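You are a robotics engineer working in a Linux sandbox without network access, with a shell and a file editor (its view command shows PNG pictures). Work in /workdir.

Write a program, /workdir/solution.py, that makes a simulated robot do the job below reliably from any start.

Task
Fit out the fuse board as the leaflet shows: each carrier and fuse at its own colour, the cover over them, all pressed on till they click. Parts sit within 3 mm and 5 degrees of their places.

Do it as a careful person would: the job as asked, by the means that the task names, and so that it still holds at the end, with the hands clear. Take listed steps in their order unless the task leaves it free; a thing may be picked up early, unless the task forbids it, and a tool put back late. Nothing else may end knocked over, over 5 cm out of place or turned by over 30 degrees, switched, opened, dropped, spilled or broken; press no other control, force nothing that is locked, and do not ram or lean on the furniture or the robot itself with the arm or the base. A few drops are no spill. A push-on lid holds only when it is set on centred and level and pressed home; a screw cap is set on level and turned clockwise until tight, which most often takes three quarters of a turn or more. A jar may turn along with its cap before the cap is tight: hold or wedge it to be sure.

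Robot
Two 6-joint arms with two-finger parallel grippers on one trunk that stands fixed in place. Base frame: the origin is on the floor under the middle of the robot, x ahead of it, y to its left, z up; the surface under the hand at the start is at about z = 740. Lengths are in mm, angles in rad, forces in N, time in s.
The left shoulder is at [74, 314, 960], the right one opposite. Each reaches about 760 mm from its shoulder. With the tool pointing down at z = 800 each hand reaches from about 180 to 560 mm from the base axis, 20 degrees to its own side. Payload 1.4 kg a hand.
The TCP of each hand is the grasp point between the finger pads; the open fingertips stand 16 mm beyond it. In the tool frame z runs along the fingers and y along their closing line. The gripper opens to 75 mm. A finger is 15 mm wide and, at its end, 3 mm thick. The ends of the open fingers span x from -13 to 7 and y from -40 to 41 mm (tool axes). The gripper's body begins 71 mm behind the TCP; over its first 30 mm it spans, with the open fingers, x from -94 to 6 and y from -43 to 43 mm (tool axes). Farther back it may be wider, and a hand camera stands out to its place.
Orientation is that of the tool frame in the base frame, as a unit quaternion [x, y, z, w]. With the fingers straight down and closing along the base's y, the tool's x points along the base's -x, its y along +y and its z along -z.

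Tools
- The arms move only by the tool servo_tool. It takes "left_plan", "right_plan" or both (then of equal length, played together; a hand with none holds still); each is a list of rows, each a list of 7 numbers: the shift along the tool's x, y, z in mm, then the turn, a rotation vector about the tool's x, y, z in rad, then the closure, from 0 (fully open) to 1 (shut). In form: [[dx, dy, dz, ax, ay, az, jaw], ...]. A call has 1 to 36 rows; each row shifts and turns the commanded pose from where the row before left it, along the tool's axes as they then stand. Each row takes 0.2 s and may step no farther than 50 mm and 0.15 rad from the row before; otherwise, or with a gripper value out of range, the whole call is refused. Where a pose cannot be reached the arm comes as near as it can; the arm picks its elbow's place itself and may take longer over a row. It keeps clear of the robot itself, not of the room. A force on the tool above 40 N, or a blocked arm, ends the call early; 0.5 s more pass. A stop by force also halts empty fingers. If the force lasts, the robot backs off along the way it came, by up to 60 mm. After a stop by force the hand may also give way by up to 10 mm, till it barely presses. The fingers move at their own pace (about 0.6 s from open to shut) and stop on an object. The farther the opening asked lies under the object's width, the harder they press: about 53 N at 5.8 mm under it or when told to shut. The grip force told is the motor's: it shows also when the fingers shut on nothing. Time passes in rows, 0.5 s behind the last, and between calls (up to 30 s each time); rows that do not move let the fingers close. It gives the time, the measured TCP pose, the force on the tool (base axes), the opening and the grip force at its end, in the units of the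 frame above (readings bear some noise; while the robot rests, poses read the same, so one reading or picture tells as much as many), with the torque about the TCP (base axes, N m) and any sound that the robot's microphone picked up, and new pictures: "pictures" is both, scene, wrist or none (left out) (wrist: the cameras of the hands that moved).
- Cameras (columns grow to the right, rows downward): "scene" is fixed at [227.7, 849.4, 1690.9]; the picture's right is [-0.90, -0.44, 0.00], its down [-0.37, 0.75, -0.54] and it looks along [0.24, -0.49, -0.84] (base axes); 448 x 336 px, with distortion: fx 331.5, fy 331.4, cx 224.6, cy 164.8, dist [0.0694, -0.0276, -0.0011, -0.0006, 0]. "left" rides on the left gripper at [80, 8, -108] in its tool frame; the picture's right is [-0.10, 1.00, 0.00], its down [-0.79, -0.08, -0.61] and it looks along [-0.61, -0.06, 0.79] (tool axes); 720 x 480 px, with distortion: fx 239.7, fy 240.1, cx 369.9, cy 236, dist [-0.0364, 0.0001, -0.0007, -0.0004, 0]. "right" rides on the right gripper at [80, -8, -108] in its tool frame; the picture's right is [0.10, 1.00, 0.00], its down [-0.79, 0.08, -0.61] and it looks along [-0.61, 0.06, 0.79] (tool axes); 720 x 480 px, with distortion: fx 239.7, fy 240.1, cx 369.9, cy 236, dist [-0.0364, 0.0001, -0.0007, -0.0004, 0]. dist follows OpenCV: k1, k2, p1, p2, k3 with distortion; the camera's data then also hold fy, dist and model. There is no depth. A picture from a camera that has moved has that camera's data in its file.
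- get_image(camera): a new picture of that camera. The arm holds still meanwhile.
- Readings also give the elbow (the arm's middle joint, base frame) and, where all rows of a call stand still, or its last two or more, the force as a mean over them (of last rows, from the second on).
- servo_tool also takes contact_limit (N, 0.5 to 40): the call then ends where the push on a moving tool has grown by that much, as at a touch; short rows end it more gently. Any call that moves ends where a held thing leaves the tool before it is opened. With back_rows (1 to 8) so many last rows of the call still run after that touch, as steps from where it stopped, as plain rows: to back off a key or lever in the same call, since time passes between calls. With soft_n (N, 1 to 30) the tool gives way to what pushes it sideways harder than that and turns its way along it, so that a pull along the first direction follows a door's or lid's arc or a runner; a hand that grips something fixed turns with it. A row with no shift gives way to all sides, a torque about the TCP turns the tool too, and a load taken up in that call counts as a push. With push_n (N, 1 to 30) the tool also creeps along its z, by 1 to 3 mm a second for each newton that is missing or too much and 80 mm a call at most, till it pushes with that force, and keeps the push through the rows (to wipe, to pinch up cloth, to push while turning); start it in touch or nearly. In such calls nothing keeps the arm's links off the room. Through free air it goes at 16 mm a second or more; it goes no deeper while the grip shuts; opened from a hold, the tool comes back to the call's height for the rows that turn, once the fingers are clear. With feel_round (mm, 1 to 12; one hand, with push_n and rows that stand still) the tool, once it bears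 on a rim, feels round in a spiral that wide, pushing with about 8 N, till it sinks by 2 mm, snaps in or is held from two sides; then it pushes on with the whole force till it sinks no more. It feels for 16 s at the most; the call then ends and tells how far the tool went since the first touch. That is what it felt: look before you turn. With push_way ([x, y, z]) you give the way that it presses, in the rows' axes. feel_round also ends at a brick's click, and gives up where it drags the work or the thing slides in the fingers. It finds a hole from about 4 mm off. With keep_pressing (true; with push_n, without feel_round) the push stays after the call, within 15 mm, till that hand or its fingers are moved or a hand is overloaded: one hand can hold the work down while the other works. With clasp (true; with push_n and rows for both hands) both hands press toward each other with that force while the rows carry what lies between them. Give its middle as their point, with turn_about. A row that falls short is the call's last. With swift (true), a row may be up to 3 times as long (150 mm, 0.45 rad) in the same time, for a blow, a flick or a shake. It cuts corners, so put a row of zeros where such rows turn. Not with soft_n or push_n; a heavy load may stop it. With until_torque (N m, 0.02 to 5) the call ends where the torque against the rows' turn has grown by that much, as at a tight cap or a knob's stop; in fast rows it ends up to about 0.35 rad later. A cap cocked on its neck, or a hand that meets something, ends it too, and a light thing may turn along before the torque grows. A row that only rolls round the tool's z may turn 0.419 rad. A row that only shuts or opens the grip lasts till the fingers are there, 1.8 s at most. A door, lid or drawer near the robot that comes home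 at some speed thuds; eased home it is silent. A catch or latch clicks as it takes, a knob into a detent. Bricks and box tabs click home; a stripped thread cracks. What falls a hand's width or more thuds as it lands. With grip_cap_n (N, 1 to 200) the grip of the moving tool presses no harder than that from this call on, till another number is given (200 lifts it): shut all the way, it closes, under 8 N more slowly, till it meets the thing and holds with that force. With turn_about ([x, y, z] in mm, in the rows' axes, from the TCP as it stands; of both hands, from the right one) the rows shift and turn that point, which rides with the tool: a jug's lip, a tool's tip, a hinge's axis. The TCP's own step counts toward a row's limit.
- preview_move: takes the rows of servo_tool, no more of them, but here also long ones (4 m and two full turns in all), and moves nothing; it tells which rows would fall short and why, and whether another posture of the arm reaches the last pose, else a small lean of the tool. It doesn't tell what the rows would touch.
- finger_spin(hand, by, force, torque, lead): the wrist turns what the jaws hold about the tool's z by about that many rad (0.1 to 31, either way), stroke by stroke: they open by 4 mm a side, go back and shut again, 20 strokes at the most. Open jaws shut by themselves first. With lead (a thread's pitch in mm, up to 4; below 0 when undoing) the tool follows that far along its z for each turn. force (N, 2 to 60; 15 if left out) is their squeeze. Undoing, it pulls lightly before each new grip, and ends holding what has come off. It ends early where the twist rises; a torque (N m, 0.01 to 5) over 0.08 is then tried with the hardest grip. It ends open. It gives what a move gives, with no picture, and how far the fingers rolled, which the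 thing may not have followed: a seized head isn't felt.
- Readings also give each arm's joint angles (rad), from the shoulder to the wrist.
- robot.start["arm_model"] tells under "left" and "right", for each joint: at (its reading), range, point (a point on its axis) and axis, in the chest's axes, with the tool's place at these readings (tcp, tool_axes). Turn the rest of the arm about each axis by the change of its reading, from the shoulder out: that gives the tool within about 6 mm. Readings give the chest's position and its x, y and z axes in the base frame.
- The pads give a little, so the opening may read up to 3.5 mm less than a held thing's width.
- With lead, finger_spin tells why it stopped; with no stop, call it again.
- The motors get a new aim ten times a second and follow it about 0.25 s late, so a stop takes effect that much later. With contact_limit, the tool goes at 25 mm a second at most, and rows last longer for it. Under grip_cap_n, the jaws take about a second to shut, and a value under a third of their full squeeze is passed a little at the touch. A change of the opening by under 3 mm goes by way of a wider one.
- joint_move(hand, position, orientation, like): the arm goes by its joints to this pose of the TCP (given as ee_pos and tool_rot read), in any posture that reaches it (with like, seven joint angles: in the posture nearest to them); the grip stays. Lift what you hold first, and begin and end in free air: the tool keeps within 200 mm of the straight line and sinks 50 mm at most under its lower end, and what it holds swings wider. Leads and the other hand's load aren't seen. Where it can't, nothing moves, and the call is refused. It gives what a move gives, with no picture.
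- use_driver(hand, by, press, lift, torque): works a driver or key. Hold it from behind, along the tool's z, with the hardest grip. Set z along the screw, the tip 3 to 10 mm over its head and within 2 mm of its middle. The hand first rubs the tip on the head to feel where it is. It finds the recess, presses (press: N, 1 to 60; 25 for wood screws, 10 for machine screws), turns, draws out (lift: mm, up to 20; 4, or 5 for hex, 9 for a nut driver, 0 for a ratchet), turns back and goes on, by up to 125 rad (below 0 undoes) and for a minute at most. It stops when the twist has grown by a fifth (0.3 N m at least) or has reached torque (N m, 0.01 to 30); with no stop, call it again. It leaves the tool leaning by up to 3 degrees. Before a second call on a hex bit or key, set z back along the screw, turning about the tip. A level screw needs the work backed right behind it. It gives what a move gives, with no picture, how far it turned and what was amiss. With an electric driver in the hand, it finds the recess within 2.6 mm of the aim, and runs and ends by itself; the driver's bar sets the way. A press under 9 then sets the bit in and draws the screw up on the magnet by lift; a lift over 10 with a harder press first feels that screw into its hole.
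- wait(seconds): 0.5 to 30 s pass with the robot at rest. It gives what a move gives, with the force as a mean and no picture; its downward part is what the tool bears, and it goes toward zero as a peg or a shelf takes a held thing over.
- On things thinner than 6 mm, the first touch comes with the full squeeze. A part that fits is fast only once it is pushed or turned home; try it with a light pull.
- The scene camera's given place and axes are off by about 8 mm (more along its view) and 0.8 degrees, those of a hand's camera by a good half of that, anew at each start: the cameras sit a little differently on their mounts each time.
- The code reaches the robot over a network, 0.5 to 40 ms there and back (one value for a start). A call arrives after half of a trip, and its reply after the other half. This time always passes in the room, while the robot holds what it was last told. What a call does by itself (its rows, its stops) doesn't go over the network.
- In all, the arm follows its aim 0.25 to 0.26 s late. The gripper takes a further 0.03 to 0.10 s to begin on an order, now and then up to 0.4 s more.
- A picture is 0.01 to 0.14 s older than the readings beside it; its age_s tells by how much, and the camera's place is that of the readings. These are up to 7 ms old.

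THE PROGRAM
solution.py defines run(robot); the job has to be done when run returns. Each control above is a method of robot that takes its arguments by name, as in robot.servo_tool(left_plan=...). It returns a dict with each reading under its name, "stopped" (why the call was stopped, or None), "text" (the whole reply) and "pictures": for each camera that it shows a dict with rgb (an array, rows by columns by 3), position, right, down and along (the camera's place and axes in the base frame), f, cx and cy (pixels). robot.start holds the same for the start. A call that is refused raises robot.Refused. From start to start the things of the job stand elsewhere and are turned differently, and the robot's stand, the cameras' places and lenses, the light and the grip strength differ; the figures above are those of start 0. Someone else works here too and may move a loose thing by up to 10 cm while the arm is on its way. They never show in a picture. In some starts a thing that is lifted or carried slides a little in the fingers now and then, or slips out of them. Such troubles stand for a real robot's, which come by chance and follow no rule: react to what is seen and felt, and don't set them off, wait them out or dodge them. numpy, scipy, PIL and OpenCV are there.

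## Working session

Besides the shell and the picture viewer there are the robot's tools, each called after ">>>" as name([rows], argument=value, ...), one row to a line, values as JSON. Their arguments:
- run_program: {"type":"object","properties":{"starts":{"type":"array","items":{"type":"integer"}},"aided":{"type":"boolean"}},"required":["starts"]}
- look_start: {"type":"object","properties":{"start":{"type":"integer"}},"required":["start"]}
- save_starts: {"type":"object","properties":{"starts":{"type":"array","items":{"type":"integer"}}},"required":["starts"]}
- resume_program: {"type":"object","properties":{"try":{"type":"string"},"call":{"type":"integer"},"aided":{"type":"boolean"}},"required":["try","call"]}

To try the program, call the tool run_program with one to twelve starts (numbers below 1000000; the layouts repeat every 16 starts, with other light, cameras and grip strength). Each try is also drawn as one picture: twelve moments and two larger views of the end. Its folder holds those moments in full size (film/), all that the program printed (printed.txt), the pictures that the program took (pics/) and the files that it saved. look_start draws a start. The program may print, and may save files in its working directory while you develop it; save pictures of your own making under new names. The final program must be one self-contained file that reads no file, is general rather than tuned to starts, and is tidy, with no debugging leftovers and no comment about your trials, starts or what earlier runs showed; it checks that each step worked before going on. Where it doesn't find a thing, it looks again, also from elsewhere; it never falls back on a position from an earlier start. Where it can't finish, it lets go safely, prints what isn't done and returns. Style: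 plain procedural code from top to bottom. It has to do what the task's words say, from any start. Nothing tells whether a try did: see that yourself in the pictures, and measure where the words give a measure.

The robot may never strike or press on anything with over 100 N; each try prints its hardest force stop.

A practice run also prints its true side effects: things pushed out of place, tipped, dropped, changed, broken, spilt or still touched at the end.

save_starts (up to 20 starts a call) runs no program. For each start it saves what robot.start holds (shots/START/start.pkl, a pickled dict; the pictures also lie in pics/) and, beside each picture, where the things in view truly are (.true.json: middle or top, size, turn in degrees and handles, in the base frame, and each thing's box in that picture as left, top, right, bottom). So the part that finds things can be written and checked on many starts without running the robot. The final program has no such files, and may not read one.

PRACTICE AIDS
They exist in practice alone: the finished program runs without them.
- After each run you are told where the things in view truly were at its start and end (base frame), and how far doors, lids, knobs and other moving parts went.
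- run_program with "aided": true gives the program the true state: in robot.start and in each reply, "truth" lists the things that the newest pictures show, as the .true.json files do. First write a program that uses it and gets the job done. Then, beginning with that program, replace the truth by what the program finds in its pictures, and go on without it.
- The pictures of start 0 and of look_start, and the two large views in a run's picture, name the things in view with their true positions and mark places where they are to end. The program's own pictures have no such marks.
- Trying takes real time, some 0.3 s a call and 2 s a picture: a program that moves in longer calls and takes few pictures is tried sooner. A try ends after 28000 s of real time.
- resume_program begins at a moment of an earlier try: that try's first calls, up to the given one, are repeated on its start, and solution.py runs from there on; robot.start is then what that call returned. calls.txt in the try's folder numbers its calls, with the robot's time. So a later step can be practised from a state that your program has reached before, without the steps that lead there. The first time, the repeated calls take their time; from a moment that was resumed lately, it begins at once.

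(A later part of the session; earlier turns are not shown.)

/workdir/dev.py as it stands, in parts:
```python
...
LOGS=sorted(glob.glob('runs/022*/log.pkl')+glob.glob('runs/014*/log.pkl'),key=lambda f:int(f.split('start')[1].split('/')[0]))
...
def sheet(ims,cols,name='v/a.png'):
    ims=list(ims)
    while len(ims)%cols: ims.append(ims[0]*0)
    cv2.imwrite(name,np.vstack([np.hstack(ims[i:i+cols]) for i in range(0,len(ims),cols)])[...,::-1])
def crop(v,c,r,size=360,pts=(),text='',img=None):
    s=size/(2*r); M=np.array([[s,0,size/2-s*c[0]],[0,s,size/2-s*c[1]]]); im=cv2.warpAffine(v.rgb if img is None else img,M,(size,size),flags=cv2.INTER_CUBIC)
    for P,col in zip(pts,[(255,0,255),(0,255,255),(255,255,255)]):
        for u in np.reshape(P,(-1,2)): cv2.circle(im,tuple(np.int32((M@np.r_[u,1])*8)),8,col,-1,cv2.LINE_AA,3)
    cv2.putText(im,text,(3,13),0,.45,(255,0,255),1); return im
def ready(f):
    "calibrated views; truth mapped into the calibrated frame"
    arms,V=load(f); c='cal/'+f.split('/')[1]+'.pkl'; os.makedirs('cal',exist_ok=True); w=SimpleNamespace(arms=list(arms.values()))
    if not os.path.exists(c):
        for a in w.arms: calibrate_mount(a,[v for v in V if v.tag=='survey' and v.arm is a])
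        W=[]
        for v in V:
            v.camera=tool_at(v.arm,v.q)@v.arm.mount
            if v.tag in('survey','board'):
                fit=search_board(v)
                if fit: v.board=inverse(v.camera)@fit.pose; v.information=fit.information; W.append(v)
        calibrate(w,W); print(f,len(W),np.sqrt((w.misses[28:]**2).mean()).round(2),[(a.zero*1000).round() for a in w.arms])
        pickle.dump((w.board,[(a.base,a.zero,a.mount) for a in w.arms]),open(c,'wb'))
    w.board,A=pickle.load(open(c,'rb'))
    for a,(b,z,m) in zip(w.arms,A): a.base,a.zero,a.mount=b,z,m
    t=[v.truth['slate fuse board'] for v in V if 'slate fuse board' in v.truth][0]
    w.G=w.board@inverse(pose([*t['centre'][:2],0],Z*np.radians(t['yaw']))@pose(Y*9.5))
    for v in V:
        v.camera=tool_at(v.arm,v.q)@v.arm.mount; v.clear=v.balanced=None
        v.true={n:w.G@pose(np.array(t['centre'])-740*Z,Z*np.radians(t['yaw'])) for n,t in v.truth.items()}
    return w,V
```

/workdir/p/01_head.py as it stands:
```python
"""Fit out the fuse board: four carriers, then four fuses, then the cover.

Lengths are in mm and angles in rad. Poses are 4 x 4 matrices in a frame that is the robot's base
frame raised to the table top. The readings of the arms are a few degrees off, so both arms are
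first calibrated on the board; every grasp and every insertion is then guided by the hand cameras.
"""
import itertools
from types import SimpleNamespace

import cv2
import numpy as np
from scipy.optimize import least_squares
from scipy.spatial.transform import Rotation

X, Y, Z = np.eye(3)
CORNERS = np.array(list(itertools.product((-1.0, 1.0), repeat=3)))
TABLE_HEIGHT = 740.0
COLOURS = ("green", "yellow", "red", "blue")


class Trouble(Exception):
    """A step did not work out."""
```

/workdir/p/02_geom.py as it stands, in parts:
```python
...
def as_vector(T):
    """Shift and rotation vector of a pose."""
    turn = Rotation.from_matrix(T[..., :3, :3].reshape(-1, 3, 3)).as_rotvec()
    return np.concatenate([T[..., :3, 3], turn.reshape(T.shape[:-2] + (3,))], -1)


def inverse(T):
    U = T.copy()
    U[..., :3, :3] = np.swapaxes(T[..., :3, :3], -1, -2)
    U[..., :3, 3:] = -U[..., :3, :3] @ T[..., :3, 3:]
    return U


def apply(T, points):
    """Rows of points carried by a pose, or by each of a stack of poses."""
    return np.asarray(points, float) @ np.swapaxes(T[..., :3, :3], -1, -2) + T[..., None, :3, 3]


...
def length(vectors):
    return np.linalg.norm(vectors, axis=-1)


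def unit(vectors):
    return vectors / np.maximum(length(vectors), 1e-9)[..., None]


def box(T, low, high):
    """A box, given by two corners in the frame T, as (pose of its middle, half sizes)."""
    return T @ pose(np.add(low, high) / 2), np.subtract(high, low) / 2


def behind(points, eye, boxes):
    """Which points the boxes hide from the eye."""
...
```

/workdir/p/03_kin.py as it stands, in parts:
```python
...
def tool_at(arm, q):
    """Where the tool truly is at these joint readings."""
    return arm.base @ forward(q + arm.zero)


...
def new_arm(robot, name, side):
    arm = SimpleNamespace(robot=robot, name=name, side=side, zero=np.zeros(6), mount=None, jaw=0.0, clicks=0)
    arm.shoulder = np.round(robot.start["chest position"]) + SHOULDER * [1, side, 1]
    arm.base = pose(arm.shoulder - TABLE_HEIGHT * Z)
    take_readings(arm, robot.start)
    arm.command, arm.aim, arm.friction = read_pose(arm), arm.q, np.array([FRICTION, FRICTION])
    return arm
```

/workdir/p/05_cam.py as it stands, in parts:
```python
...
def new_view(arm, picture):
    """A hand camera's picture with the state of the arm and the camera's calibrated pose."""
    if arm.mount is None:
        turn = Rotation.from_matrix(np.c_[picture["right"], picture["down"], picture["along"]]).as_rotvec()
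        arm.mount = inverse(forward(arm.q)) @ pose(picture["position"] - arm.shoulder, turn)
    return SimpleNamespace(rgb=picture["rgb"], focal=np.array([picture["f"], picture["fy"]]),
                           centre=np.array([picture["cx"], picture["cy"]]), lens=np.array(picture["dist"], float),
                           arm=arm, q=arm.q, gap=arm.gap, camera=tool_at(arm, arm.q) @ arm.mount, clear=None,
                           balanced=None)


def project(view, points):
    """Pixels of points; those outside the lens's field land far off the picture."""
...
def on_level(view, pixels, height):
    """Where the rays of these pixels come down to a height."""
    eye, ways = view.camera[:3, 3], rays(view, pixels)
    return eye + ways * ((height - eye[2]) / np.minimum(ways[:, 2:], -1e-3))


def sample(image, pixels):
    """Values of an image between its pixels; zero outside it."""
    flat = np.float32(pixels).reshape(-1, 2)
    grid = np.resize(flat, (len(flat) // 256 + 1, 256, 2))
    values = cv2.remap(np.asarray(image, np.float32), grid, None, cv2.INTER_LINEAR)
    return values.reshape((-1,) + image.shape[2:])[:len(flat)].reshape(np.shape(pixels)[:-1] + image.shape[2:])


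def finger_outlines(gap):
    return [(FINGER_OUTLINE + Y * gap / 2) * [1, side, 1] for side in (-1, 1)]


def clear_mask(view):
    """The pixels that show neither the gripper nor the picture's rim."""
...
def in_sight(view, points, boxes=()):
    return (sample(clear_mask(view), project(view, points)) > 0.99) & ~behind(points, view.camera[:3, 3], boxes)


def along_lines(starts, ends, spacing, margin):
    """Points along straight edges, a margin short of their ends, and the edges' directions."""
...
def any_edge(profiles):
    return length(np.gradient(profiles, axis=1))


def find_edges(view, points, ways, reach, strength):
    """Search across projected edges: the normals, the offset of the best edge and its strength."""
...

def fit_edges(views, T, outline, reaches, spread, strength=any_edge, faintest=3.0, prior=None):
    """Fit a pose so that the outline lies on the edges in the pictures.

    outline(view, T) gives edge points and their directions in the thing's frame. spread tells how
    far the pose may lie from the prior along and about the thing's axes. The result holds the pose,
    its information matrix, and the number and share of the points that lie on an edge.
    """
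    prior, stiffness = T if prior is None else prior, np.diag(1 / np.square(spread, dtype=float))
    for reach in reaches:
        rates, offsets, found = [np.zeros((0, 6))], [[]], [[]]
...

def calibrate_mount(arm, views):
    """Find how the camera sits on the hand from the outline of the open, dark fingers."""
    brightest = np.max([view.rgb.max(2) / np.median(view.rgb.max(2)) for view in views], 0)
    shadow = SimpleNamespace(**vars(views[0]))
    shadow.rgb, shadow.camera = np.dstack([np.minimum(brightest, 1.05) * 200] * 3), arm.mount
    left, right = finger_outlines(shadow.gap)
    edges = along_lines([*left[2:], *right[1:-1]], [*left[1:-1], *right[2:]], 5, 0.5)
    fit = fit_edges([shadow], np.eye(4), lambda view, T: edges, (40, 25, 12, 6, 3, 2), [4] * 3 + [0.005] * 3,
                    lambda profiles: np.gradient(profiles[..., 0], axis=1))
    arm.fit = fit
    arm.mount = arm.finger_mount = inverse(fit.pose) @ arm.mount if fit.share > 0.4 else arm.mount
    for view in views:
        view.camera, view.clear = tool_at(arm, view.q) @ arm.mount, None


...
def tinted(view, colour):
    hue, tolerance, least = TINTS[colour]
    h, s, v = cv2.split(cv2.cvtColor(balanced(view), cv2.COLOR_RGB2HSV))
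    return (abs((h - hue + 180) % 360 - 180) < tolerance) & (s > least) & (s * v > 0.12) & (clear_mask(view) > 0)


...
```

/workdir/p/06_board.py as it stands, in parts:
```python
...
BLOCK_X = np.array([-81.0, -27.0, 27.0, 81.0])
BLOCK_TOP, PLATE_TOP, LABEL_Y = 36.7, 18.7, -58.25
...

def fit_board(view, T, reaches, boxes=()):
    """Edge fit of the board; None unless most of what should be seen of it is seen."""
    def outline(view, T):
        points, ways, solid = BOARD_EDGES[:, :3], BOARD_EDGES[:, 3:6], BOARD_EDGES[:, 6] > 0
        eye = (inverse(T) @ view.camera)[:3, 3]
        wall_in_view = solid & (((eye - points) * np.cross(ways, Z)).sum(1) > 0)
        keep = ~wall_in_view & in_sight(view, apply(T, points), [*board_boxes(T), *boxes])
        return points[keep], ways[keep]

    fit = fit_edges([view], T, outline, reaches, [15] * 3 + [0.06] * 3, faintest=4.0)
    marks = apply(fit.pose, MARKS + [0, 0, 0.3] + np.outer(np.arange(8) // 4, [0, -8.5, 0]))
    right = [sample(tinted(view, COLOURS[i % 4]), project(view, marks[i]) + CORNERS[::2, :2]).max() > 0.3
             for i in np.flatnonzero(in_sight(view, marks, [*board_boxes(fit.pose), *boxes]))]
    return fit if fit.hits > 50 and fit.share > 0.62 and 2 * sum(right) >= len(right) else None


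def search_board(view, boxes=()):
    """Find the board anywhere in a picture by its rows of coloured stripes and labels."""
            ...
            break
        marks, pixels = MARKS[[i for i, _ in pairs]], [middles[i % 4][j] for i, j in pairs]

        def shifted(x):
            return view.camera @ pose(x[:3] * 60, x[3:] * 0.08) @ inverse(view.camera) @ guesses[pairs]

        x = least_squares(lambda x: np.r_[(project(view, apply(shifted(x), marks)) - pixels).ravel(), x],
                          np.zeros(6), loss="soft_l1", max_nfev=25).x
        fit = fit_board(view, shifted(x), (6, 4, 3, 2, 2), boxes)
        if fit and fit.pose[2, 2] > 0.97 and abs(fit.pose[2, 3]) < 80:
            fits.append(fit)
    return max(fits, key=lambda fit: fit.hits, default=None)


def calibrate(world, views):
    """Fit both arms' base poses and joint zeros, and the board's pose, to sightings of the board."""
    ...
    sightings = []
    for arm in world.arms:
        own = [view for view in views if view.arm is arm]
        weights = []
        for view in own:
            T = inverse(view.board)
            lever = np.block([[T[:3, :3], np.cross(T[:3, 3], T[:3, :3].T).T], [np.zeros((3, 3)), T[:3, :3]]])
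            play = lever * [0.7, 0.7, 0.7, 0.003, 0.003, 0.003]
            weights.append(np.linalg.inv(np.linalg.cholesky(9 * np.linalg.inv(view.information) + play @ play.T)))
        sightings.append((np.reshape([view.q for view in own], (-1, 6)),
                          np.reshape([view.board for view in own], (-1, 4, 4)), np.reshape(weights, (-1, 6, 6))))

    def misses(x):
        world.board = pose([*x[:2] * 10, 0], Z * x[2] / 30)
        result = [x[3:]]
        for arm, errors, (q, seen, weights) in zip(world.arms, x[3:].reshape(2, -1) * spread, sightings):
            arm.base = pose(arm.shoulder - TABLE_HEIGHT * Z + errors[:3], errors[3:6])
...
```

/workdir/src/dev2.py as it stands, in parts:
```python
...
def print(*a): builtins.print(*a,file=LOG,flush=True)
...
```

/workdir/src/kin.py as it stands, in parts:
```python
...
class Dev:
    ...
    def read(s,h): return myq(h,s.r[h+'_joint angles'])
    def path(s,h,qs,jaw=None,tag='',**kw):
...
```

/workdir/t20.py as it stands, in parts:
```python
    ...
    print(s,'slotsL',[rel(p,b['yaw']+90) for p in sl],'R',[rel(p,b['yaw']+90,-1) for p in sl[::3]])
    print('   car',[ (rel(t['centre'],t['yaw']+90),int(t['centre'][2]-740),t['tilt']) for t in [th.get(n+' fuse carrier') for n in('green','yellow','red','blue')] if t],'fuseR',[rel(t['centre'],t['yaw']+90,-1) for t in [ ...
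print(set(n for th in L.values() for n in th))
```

View /workdir/v/a.png

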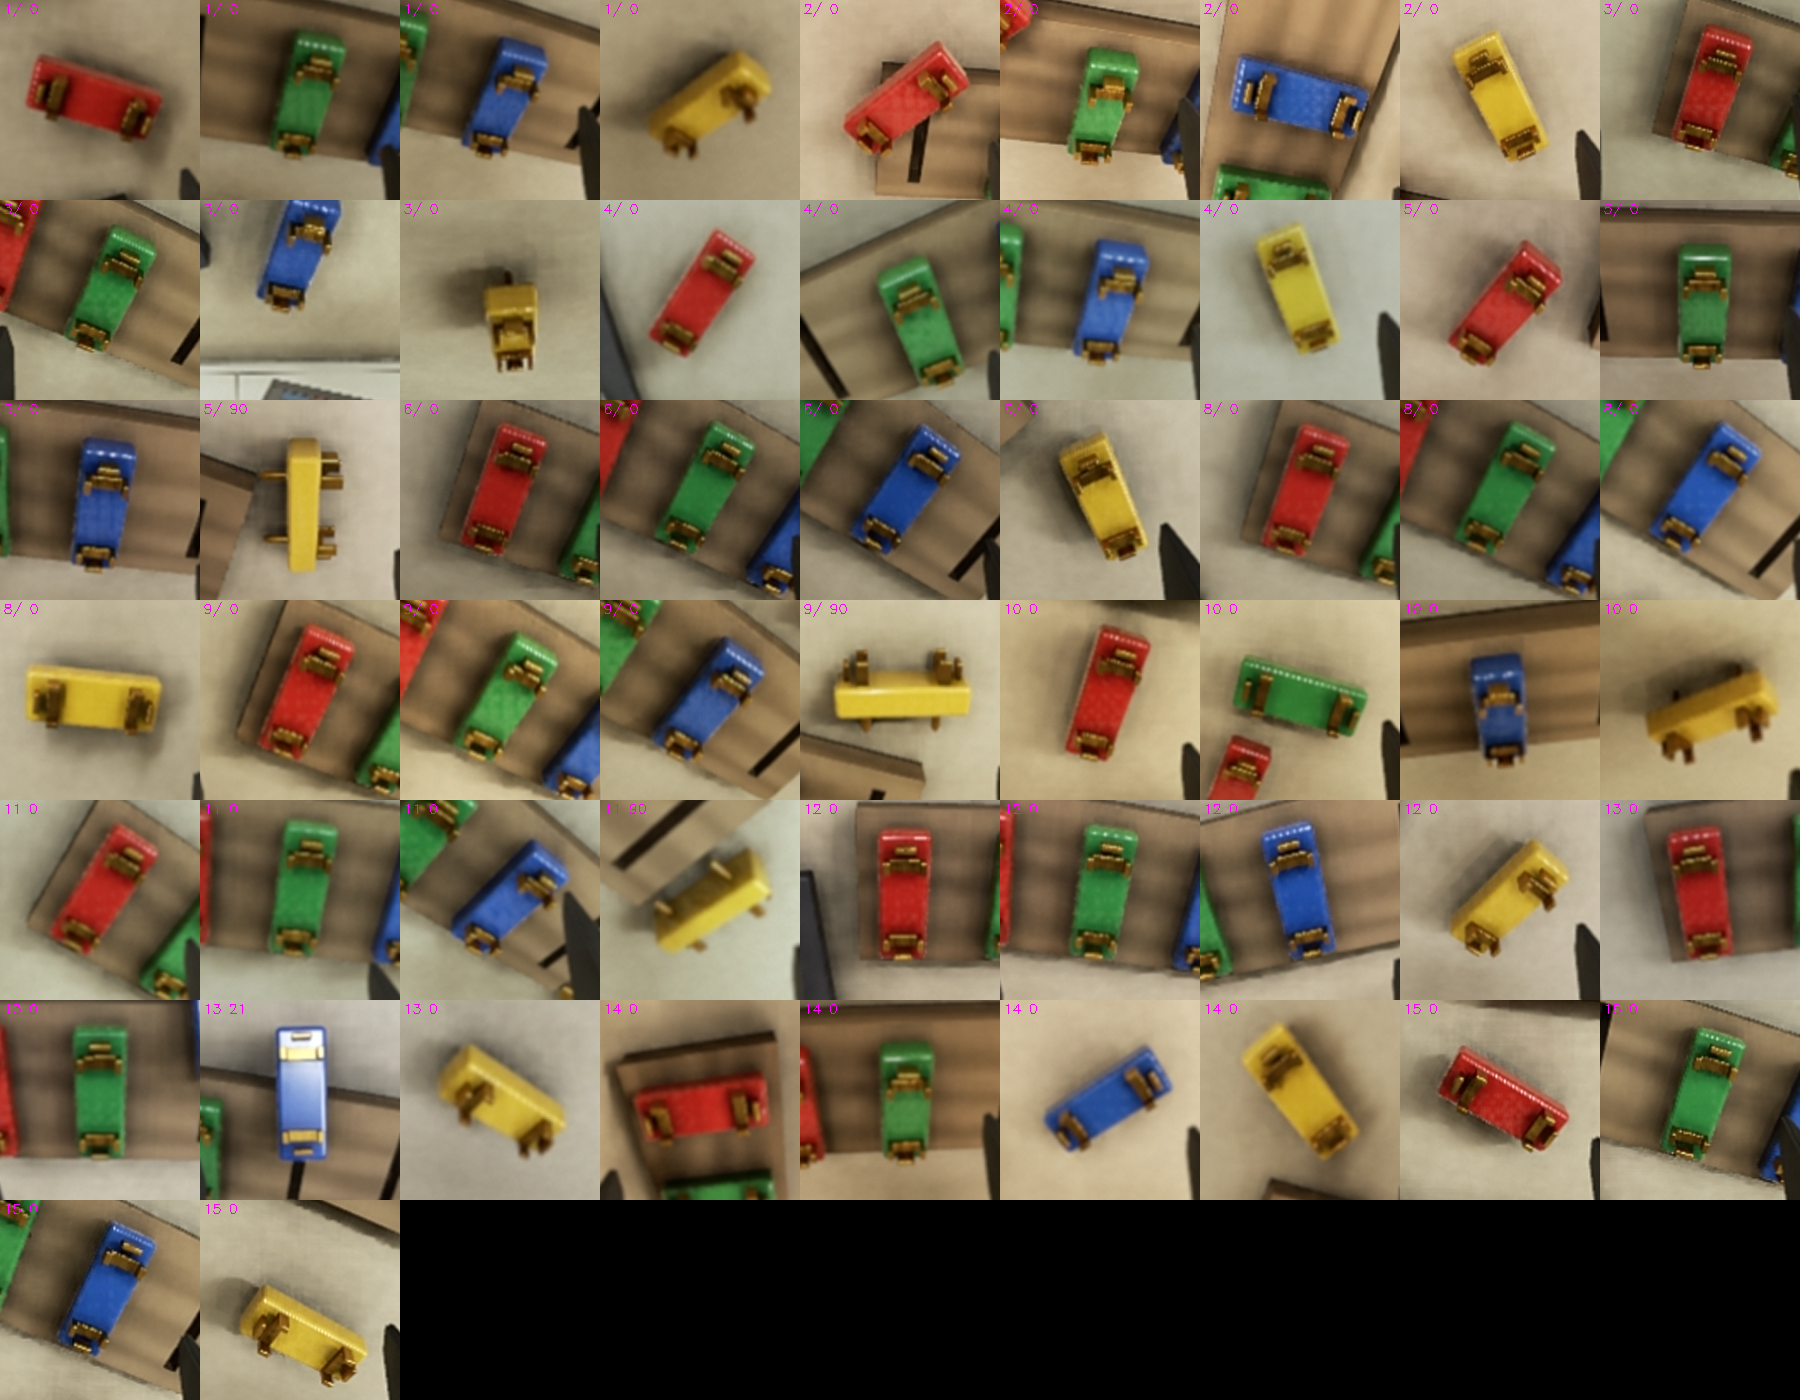

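```bash
cd /workdir; python - <<'E'
s=open('p/05_cam.py').read()
s=s.replace('''    return SimpleNamespace(rgb=picture["rgb"], focal=np.array([picture["f"], picture["fy"]]),
                           centre=np.array([picture["cx"], picture["cy"]]), lens=np.array(picture["dist"], float),
                           arm=arm, q=arm.q, gap=arm.gap, camera=tool_at(arm, arm.q) @ arm.mount, clear=None,
                           balanced=None)
''','''    return SimpleNamespace(rgb=picture["rgb"] * arm.balance, focal=np.array([picture["f"], picture["fy"]]),
                           centre=np.array([picture["cx"], picture["cy"]]), lens=np.array(picture["dist"], float),
                           arm=arm, q=arm.q, gap=arm.gap, camera=tool_at(arm, arm.q) @ arm.mount, clear=None)
''')
s=s.replace('''def fit_edges(views, T, outline, reaches, spread, strength=any_edge, faintest=3.0, prior=None):''','''def doubt(shift, turn):
    """Covariance of a pose from its spread along and about its own axes."""
    return np.diag(np.r_[np.ones(3) * shift, np.ones(3) * turn] ** 2)


def fit_edges(view, prior, spread, outline, reaches, strength=any_edge, faintest=3.0):''')
a=s.index('    """Fit a pose so that the outline'); b=s.index('def calibrate_mount')
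s=s[:a]+'''    """Fit a pose, from a prior and its covariance, so that the outline lies on the picture's edges.

    outline(T) gives edge points and their directions in the thing's frame. The result holds the
    pose, its covariance, and the number and share of the points that lie on an edge.
    """
    T, stiffness = prior, np.linalg.inv(spread)
    for reach in reaches:
        local, ways = outline(T)
        if len(local) < 6:
            return SimpleNamespace(pose=prior, spread=spread, hits=0, share=0.0)
        points = apply(T, local)
        normals, offsets, peaks = find_edges(view, points, ways @ T[:3, :3].T, reach, strength)
        moved = project(view, points[:, None] + T[:3, :3].T * 0.01) - project(view, points)[:, None]
        slopes = (moved * normals[:, None]).sum(2) * 100
        rates, step, away = np.c_[slopes, np.cross(local, slopes)], np.zeros(6), as_vector(inverse(prior) @ T)
        for scale in np.array([1, 0.6, 0.4, 0.25, 0.2, 0.2]) * reach:
            weights = (peaks > faintest) / (1 + ((offsets - rates @ step) / scale) ** 2) / (1.3 + scale ** 2)
            information = (rates.T * weights) @ rates + stiffness
            step = np.linalg.solve(information, (rates.T * weights) @ offsets - stiffness @ away)
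        T = T @ pose(step[:3], step[3:])
    hits = ((peaks > faintest) & (abs(offsets - rates @ step) < 0.7)).sum()
    return SimpleNamespace(pose=T, spread=np.linalg.inv(information), hits=hits, share=hits / len(local))


'''+s[b:]
a=s.index('def calibrate_mount')
s=s[:a]+'''def calibrate_camera(arm, views):
    """Find how the camera sits on the hand from the open, dark fingers, and make the table look grey."""
    shadow = SimpleNamespace(**vars(views[0]))
    brightest = np.max([view.rgb.max(2) / np.median(view.rgb.max(2)) for view in views], 0)
    shadow.rgb, shadow.camera = np.dstack([np.minimum(brightest, 1.05) * 200] * 3), arm.mount
    left, right = finger_outlines(shadow.gap)
    edges = along_lines([*left[2:], *right[1:-1]], [*left[1:-1], *right[2:]], 5, 0.5)
    fit = fit_edges(shadow, np.eye(4), doubt(5, 0.006), lambda T: edges, (40, 25, 12, 6, 3, 2),
                    lambda profiles: np.gradient(profiles[..., 0], axis=1))
    arm.mount = arm.finger_mount = inverse(fit.pose) @ arm.mount if fit.share > 0.4 else arm.mount
    table, shown = grid((300, 620), (-300, 700), 0, 20).reshape(-1, 3), []
    for view in views:
        view.camera = tool_at(arm, view.q) @ arm.mount
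        shown.extend(sample(view.rgb, project(view, table))[in_sight(view, table)])
    arm.balance = np.float32(TABLE_GREY / np.percentile(shown, 60, axis=0))
    for view in views:
        view.rgb *= arm.balance


# ---------------------------------------------------------------- colours

TABLE_GREY = 170.0
# Hue and its tolerance in degrees, and the least saturation, once the table has been made grey.
TINTS = {"green": (130, 35, 0.3), "yellow": (52, 10, 0.42), "red": (358, 13, 0.45), "blue": (222, 20, 0.55),
         "brown": (24, 9, 0.6), "brass": (36, 11, 0.5), "wood": (20, 22, 0.12)}


def has_tint(rgb, colour):
    hue, tolerance, least = TINTS[colour]
    h, s, v = cv2.split(cv2.cvtColor(rgb / TABLE_GREY, cv2.COLOR_RGB2HSV))
    return (abs((h - hue + 180) % 360 - 180) < tolerance) & (s > least) & (s * v > least / 4)


def patches(view, colour):
    """Middles and areas of the patches of one colour."""
    _, _, stats, middles = cv2.connectedComponentsWithStats(has_tint(view.rgb, colour) * clear_mask(view))
    big = 1 + np.flatnonzero(stats[1:, cv2.CC_STAT_AREA] >= 6)
    return middles[big], stats[big, cv2.CC_STAT_AREA]

'''
open('p/05_cam.py','w').write(s)
s=open('p/02_geom.py').read()
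s=s.replace('''def box(T''','''def grid(xs, ys, height, spacing):
    x, y = np.meshgrid(np.arange(*xs, spacing), np.arange(*ys, spacing))
    return np.stack([x, y, np.full(x.shape, height)], -1).astype(float)


def box(T''')
open('p/02_geom.py','w').write(s)
s=open('p/05_cam.py').read().replace("grid = np.resize","rows = np.resize").replace("np.float32), grid, None","np.float32), rows, None"); open('p/05_cam.py','w').write(s)
s=open('p/03_kin.py').read().replace("mount=None, jaw=0.0, clicks=0)","mount=None, jaw=0.0, clicks=0,\n                          balance=np.ones(3, np.float32), load=None)"); open('p/03_kin.py','w').write(s)
s=open('p/06_board.py').read()
s=s.replace("def outline(view, T)","def outline(T)").replace("fit_edges([view], T, outline, reaches, [15] * 3 + [0.06] * 3, faintest=4.0)","fit_edges(view, T, spread, outline, reaches, faintest=4.0)")
s=s.replace("def fit_board(view, T, reaches, boxes=())","def fit_board(view, T, spread, reaches, boxes=())").replace("fit_board(view, shifted(x), (6","fit_board(view, shifted(x), doubt(25, 0.1), (6")
s=s.replace('''right = [sample(tinted(view, COLOURS[i % 4]), project(view, marks[i]) + CORNERS[::2, :2]).max() > 0.3''','''right = [has_tint(sample(view.rgb, project(view, marks[i]) + CORNERS[None, ::2, :2]), COLOURS[i % 4]).any()''')
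s=s.replace("9 * np.linalg.inv(view.information)","view.spread")
open('p/06_board.py','w').write(s)
s=open('dev.py').read()
a=s.index("    if not os.path.exists(c):"); b=s.index("    w.board,A=")
s=s[:a]+'''    for a in w.arms:
        calibrate_camera(a,[v for v in V if v.tag=='survey' and v.arm is a])
        for v in V:
            if v.arm is a and v.tag!='survey': v.rgb*=a.balance
    if not os.path.exists(c):
        W=[]
        for v in V:
            v.camera=tool_at(v.arm,v.q)@v.arm.mount
            if v.tag in('survey','board'):
                fit=search_board(v)
                if fit: v.board=inverse(v.camera)@fit.pose; v.spread=fit.spread; W.append(v)
        calibrate(w,W); print(f,len(W),np.sqrt((w.misses[28:]**2).mean()).round(2),[(a.zero*1000).round() for a in w.arms])
        pickle.dump((w.board,[(a.base,a.zero,a.mount) for a in w.arms]),open(c,'wb'))
'''+s[b:]
s=s.replace("v.clear=v.balanced=None","v.clear=None").replace("cv2.warpAffine(v.rgb if img is None else img","cv2.warpAffine(np.uint8(np.clip(v.rgb,0,255)) if img is None else img")
open('dev.py','w').write(s)
E
cat > p/07_parts.py <<'E'

# ---------------------------------------------------------------- the parts

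# A part's frame lies in the middle of its coloured body, x along it and z up as it is to be seated.
# Each rest is a way it can lie on a level surface: its turn about x and y, and its middle's height.

def new_part(kind, colour, body, metal, rests, seat):
    hull = ConvexHull(body)
    bare_ends = (kind == "fuse") & (abs(hull.equations[:, 0]) > 0.9)
    return SimpleNamespace(kind=kind, colour=colour, name=f"{colour} {kind}", hull=hull, painted=~bare_ends,
                           half=body.max(0), metal=[box(np.eye(4), *np.sort(corners, 0)) for corners in metal],
                           rests=rests, seat=pose(seat, Z * np.pi / 2 * (kind != "cover")),
                           pose=None, spread=None, seated=False)


def new_carrier(index):
    rounding = unit(CORNERS[1:] + 1) * 2.5
    body = (CORNERS[:, None] * ([31.5, 10.5, 4.5] + rounding)).reshape(-1, 3)
    pin = 16 + 3 * index
    one_end = np.array([[(17, -10, 7), (23, 10, 13)], [(17, 8, 11), (23, 11.5, 20)], [(17, -11.5, 11), (23, -8, 20)],
                        [(26.5, -5, 7), (28.5, 5, 19)], [(pin - 2, -2, -21), (pin + 2, 2, -7)]])
    rests = [(0, 0, 21), (0, 0, 29), (np.pi / 2, 0, 13), (0.87, 0, 14), (0, 0.37, 28), (np.pi, 0, 20)]
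    return new_part("carrier", COLOURS[index], body, [*one_end, *one_end * [-1, 1, 1]], rests,
                    (BLOCK_X[index], 0, BLOCK_TOP + 7))


def new_fuse(index):
    body = np.array([(x, 6.8 * np.cos(a), 6.8 * np.sin(a)) for x in (-14.5, 14.5) for a in np.arange(20) * np.pi / 10])
    caps = [[(14.5 * side, -6.3, -6.3), (25.5 * side, 6.3, 6.3)] for side in (-1, 1)]
    return new_part("fuse", COLOURS[index], body, caps, [(0, 0, 7), (0, 0, 17)], (BLOCK_X[index], 0, 64))


def part_boxes(part, T):
    return [(T, part.half)] + [(T @ middle, half) for middle, half in part.metal]


def part_outline(part, eye, count=70):
    """Points and directions round what the eye, given in the part's frame, sees of its paint."""
    hull = part.hull
    seen = part.painted & (hull.equations @ np.r_[eye, 1] > 0)
    face, corner = np.nonzero(seen[:, None] & ~seen[hull.neighbors])
    start, end, inner = (hull.points[hull.simplices[face, (corner + i) % 3]] for i in (1, 2, 0))
    ways = unit(end - start) * np.sign((np.cross(end - start, inner - start) * (eye - start)).sum(1))[:, None]
    reached = np.r_[0, np.cumsum(length(end - start))]
    share, edge = np.modf(np.interp((np.arange(count) + 0.5) / count * reached[-1], reached, range(len(reached))))
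    edge = edge.astype(int)
    return start[edge] + share[:, None] * (end - start)[edge], ways[edge]


def fit_part(view, part, T, spread, reach, boxes=()):
    """Edge fit of a part that is at most so many mm from T."""
    def outline(T):
        eye = (inverse(T) @ view.camera)[:3, 3]
        points, ways = part_outline(part, eye)
        keep = in_sight(view, apply(T, points), boxes)
        if part.kind == "carrier":
            keep &= ~behind(points, eye, [(middle, half + 0.8) for middle, half in part.metal])
        return points[keep], ways[keep]

    def paint_ends(profiles):
        painted = np.pad(has_tint(profiles, part.colour), ((0, 0), (4, 4)), "edge")
        return any_edge(profiles) * (0.1 + 0.9 * cv2.blur(np.float32(painted[:, :-8] & ~painted[:, 8:]), (3, 1)))

    pixels = reach * view.focal[0] / length(T[:3, 3] - view.camera[:3, 3])
    return fit_edges(view, T, spread, outline, np.round(np.geomspace(max(pixels, 3), 2, 5)), paint_ends)


def likeness(view, part, poses):
    """For poses at about one place: how well the part's paint and brass overlap those in the picture."""
    middle = poses[:, :3, 3].mean(0)
    zoom = length(middle - view.camera[:3, 3]) / view.focal[0] * 0.8
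    corner = project(view, middle) - 48 / zoom
    window = corner + np.dstack(np.meshgrid(np.arange(96), np.arange(96))) / zoom
    rgb, clear = sample(view.rgb, window), sample(clear_mask(view), window) > 0.99
    paint, brass = has_tint(rgb, part.colour), has_tint(rgb, "brass") & (part.kind == "carrier")
    solids = [part.hull.points] + [apply(middle, CORNERS * half) for middle, half in part.metal]
    centres = np.array([solid.mean(0) for solid in solids])
    roots = np.clip(centres, -part.half, part.half)
    corners = [np.int32((project(view, apply(poses, solid)) - corner) * zoom * 8) for solid in solids]
    scores = []
    for i, eye in enumerate((inverse(poses) @ view.camera)[:, :3, 3]):
        drawn = np.zeros((96, 96), np.uint8)
        for j in np.argsort(((centres - roots) * (eye - roots)).sum(1)):
            cv2.fillConvexPoly(drawn, cv2.convexHull(corners[j][i]), 2 * (part.kind == "carrier") if j else 1, 8, 3)
        near = cv2.dilate(drawn, np.ones((11, 11), np.uint8)) > 0
        agreed = (drawn == 1) & paint | (drawn == 2) & brass
        scores.append((agreed & clear).sum() / (20 + (((drawn > 0) | near & (paint | brass)) & clear).sum()))
    return np.array(scores)


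def guess_pose(part, place, views):
    """The best pose near a place, tried in every rest and heading and then fitted view by view."""
    fits = []
    for roll, pitch, height in part.rests:
        ground = 0 if place[2] < height + 14 else place[2] - height
        middle = on_level(views[-1], project(views[-1], place), ground + height)[0]
        headings = np.arange(0, np.pi * (2 if roll % np.pi or pitch else 1), np.pi / 16)
        poses = pose(middle, np.outer(headings, Z)) @ pose(turn=(roll, pitch, 0))
        T = poses[np.argmax(sum(likeness(view, part, poses) for view in views[-2:]))]
        level = np.kron(np.eye(2), T[:3, :3])
        fit = SimpleNamespace(pose=T, spread=level.T @ doubt((6, 6, 6 if ground else 1.5), (0.02, 0.02, 0.2)) @ level)
        for view in views:
            fit = fit_part(view, part, fit.pose, fit.spread + view_doubt(view, middle), 5)
        fit.score = np.mean([likeness(view, part, fit.pose[None]) for view in views]) - 0.02 * bool(roll or pitch)
        fit.rest = (roll, pitch, height)
        fits.append(fit)
    return max(fits, key=lambda fit: fit.score)


def view_doubt(view, place):
    """How far a place may seem to shift because the camera's pose is not known exactly."""
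    return doubt(0.3 + 0.003 * length(place - view.camera[:3, 3]), 0.004)

E
sed -i 's/^from scipy.spatial.transform/from scipy.spatial import ConvexHull\nfrom scipy.spatial.transform/' p/01_head.py
rm cal/*; cat > t24.py <<'E'
from dev import *
import time
ims=[]; kind=sys.argv[1]
P={c+' fuse carrier':new_carrier(i) for i,c in enumerate(COLOURS)} if kind=='c' else {c+' fuse':new_fuse(i) for i,c in enumerate(COLOURS)}
E=[]
for f in LOGS:
    w,V=ready(f)
    for v in V:
        if v.tag in P and v.tag in v.true:
            part=P[v.tag]; p=v.true[v.tag][:3,3]; t=time.time()
            m,a=patches(v,part.colour); k=length(m-project(v,p))<240*36/length(p-v.camera[:3,3])
            if not k.any(): print('none',f,v.tag); continue
            c=(m[k]*a[k,None]).sum(0)/a[k].sum()
            fit=guess_pose(part,on_level(v,c,20)[0],[v]); T=fit.pose; dy=(np.degrees(np.arctan2(T[1,0],T[0,0])-np.arctan2(*v.true[v.tag][1::-1,1]))+90)%180-90
            E.append(np.r_[T[:3,3]-p,dy,fit.score,fit.share,time.time()-t])
            ims.append(crop(v,project(v,p),240*(55 if kind=='c' else 40)/length(p-v.camera[:3,3]),200,[project(v,apply(T,part_outline(part,(inverse(T)@v.camera)[:3,3])[0]))],text=f[14:16]+' r%d z%.0f/%.0f %.2f %.2f'%(part.rests.index(fit.rest),T[2,3],p[2],fit.score,fit.share)))
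sheet(ims,9); E=np.array(E); print(np.median(E,0),np.percentile(abs(E),80,axis=0))
E
python t24.py c
```

```text
runs/014_start1/log.pkl 14 1.02 [array([  0.,  24.,  -7.,  17., -11., -31.]), array([  0.,  16., -11.,  47.,   5., -41.])]
runs/022_start2/log.pkl 12 0.89 [array([  0.,  15.,  11.,  17.,  -6., -29.]), array([  0.,   9.,  13.,  55., -13.,  25.])]
runs/014_start3/log.pkl 9 2.55 [array([  0.,  14., -13., -71.,  20., -17.]), array([ 0.,  5., 12., 46., 19., 28.])]
runs/022_start4/log.pkl 13 0.98 [array([  0.,  19.,  -4.,  46., -35.,  35.]), array([  0.,  14.,   1.,  13., -10., 113.])]
runs/022_start5/log.pkl 11 0.85 [array([  0.,   9.,   3., -43.,   5., -18.]), array([  0.,  12.,   6., -16., -34., -25.])]
runs/022_start6/log.pkl 11 1.06 [array([  0.,   8.,   9.,  50., -14.,  21.]), array([ 0.,  8.,  7., 31.,  9., 14.])]
runs/022_start8/log.pkl 14 1.28 [array([  0.,   9.,   4., -15.,   4.,   6.]), array([  0.,  16.,  10.,  26., -31., 119.])]
runs/022_start9/log.pkl 13 0.79 [array([  0.,   8.,  -8., -16., -15., -48.]), array([  0.,  14., -16.,   0., -31.,  10.])]
runs/022_start10/log.pkl 12 0.98 [array([  0.,  16.,  -0.,  25.,  -6., -12.]), array([  0.,   8.,   6.,  -9.,   3., -68.])]
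runs/022_start11/log.pkl 13 1.19 [array([ 0., 19., -7., 40., 13., 44.]), array([  0.,  13.,  -6., -19.,  11.,  56.])]
runs/022_start12/log.pkl 12 0.93 [array([  0.,  10.,   8., -15., -28., -40.]), array([  0.,  15.,   7.,  34., -19.,  22.])]
runs/022_start13/log.pkl 12 1.14 [array([  0.,  11., -10., -46.,  43.,  28.]), array([  0.,  15., -22., 113.,  27., -18.])]
runs/022_start14/log.pkl 11 1.14 [array([  0.,   7.,   2., -20.,  -0.,  -6.]), array([  0.,   1.,   4., -13., -10.,   0.])]
runs/022_start15/log.pkl 12 1.06 [array([  0.,  11.,  -6.,  75.,  24., -58.]), array([  0.,   3.,   2.,  27., -64.,  25.])]
[-1.3   3.6  -7.87 -0.04  0.51  0.1   0.09] [5.88 6.52 8.97 7.   0.58 0.14 0.11]
```

View /workdir/v/a.png

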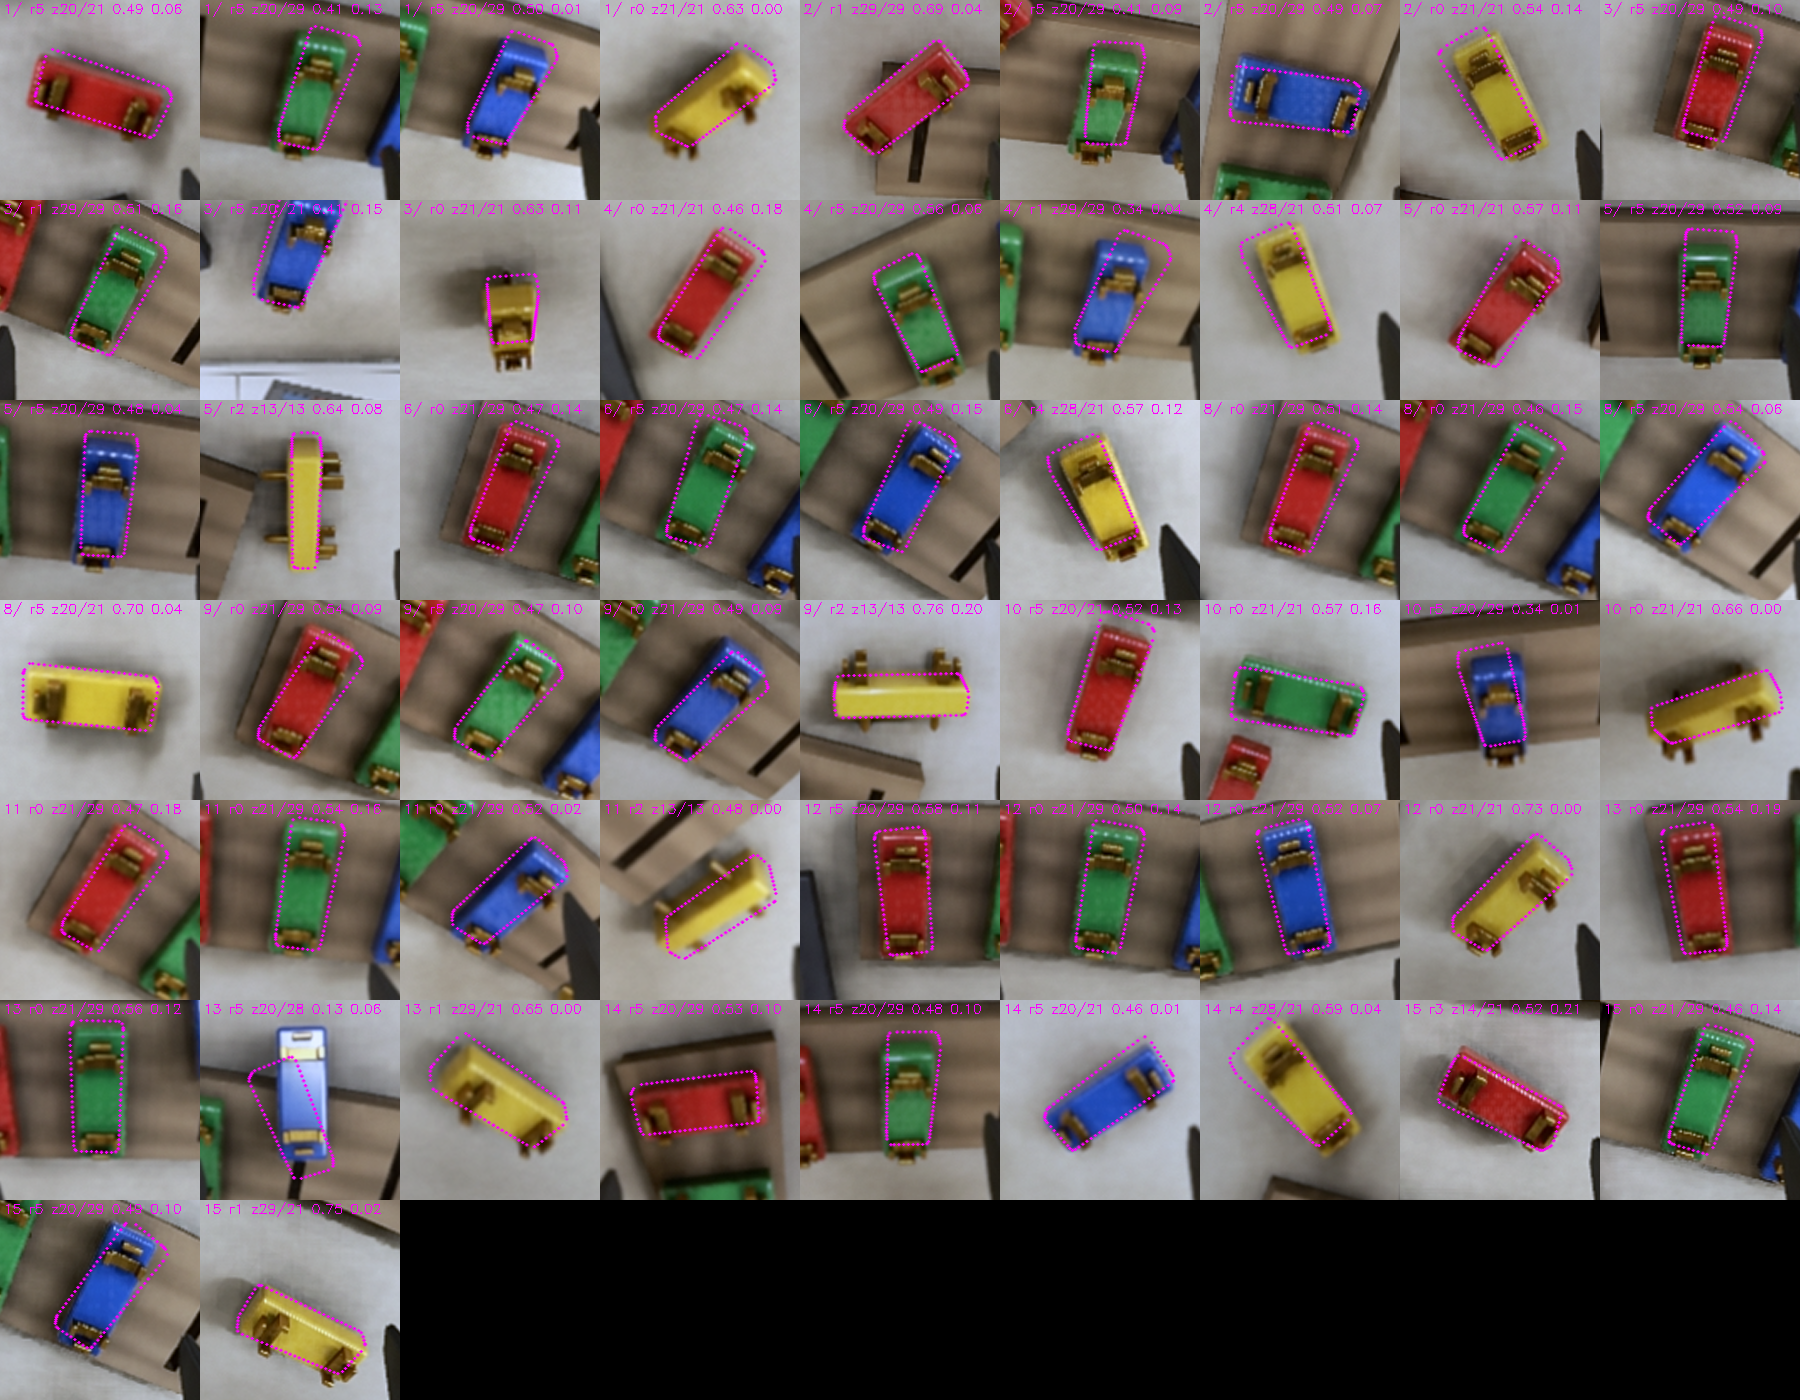

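```bash
cd /workdir; sed -i 's/painted\[:, :-8\] \& ~painted\[:, 8:\]/painted[:, 8:] \& ~painted[:, :-8]/' p/07_parts.py; python t24.py c
```

```text
[ 0.42  2.28 -1.37  0.02  0.68  0.62  0.09] [5.54 4.58 8.19 1.45 0.76 0.74 0.11]
```

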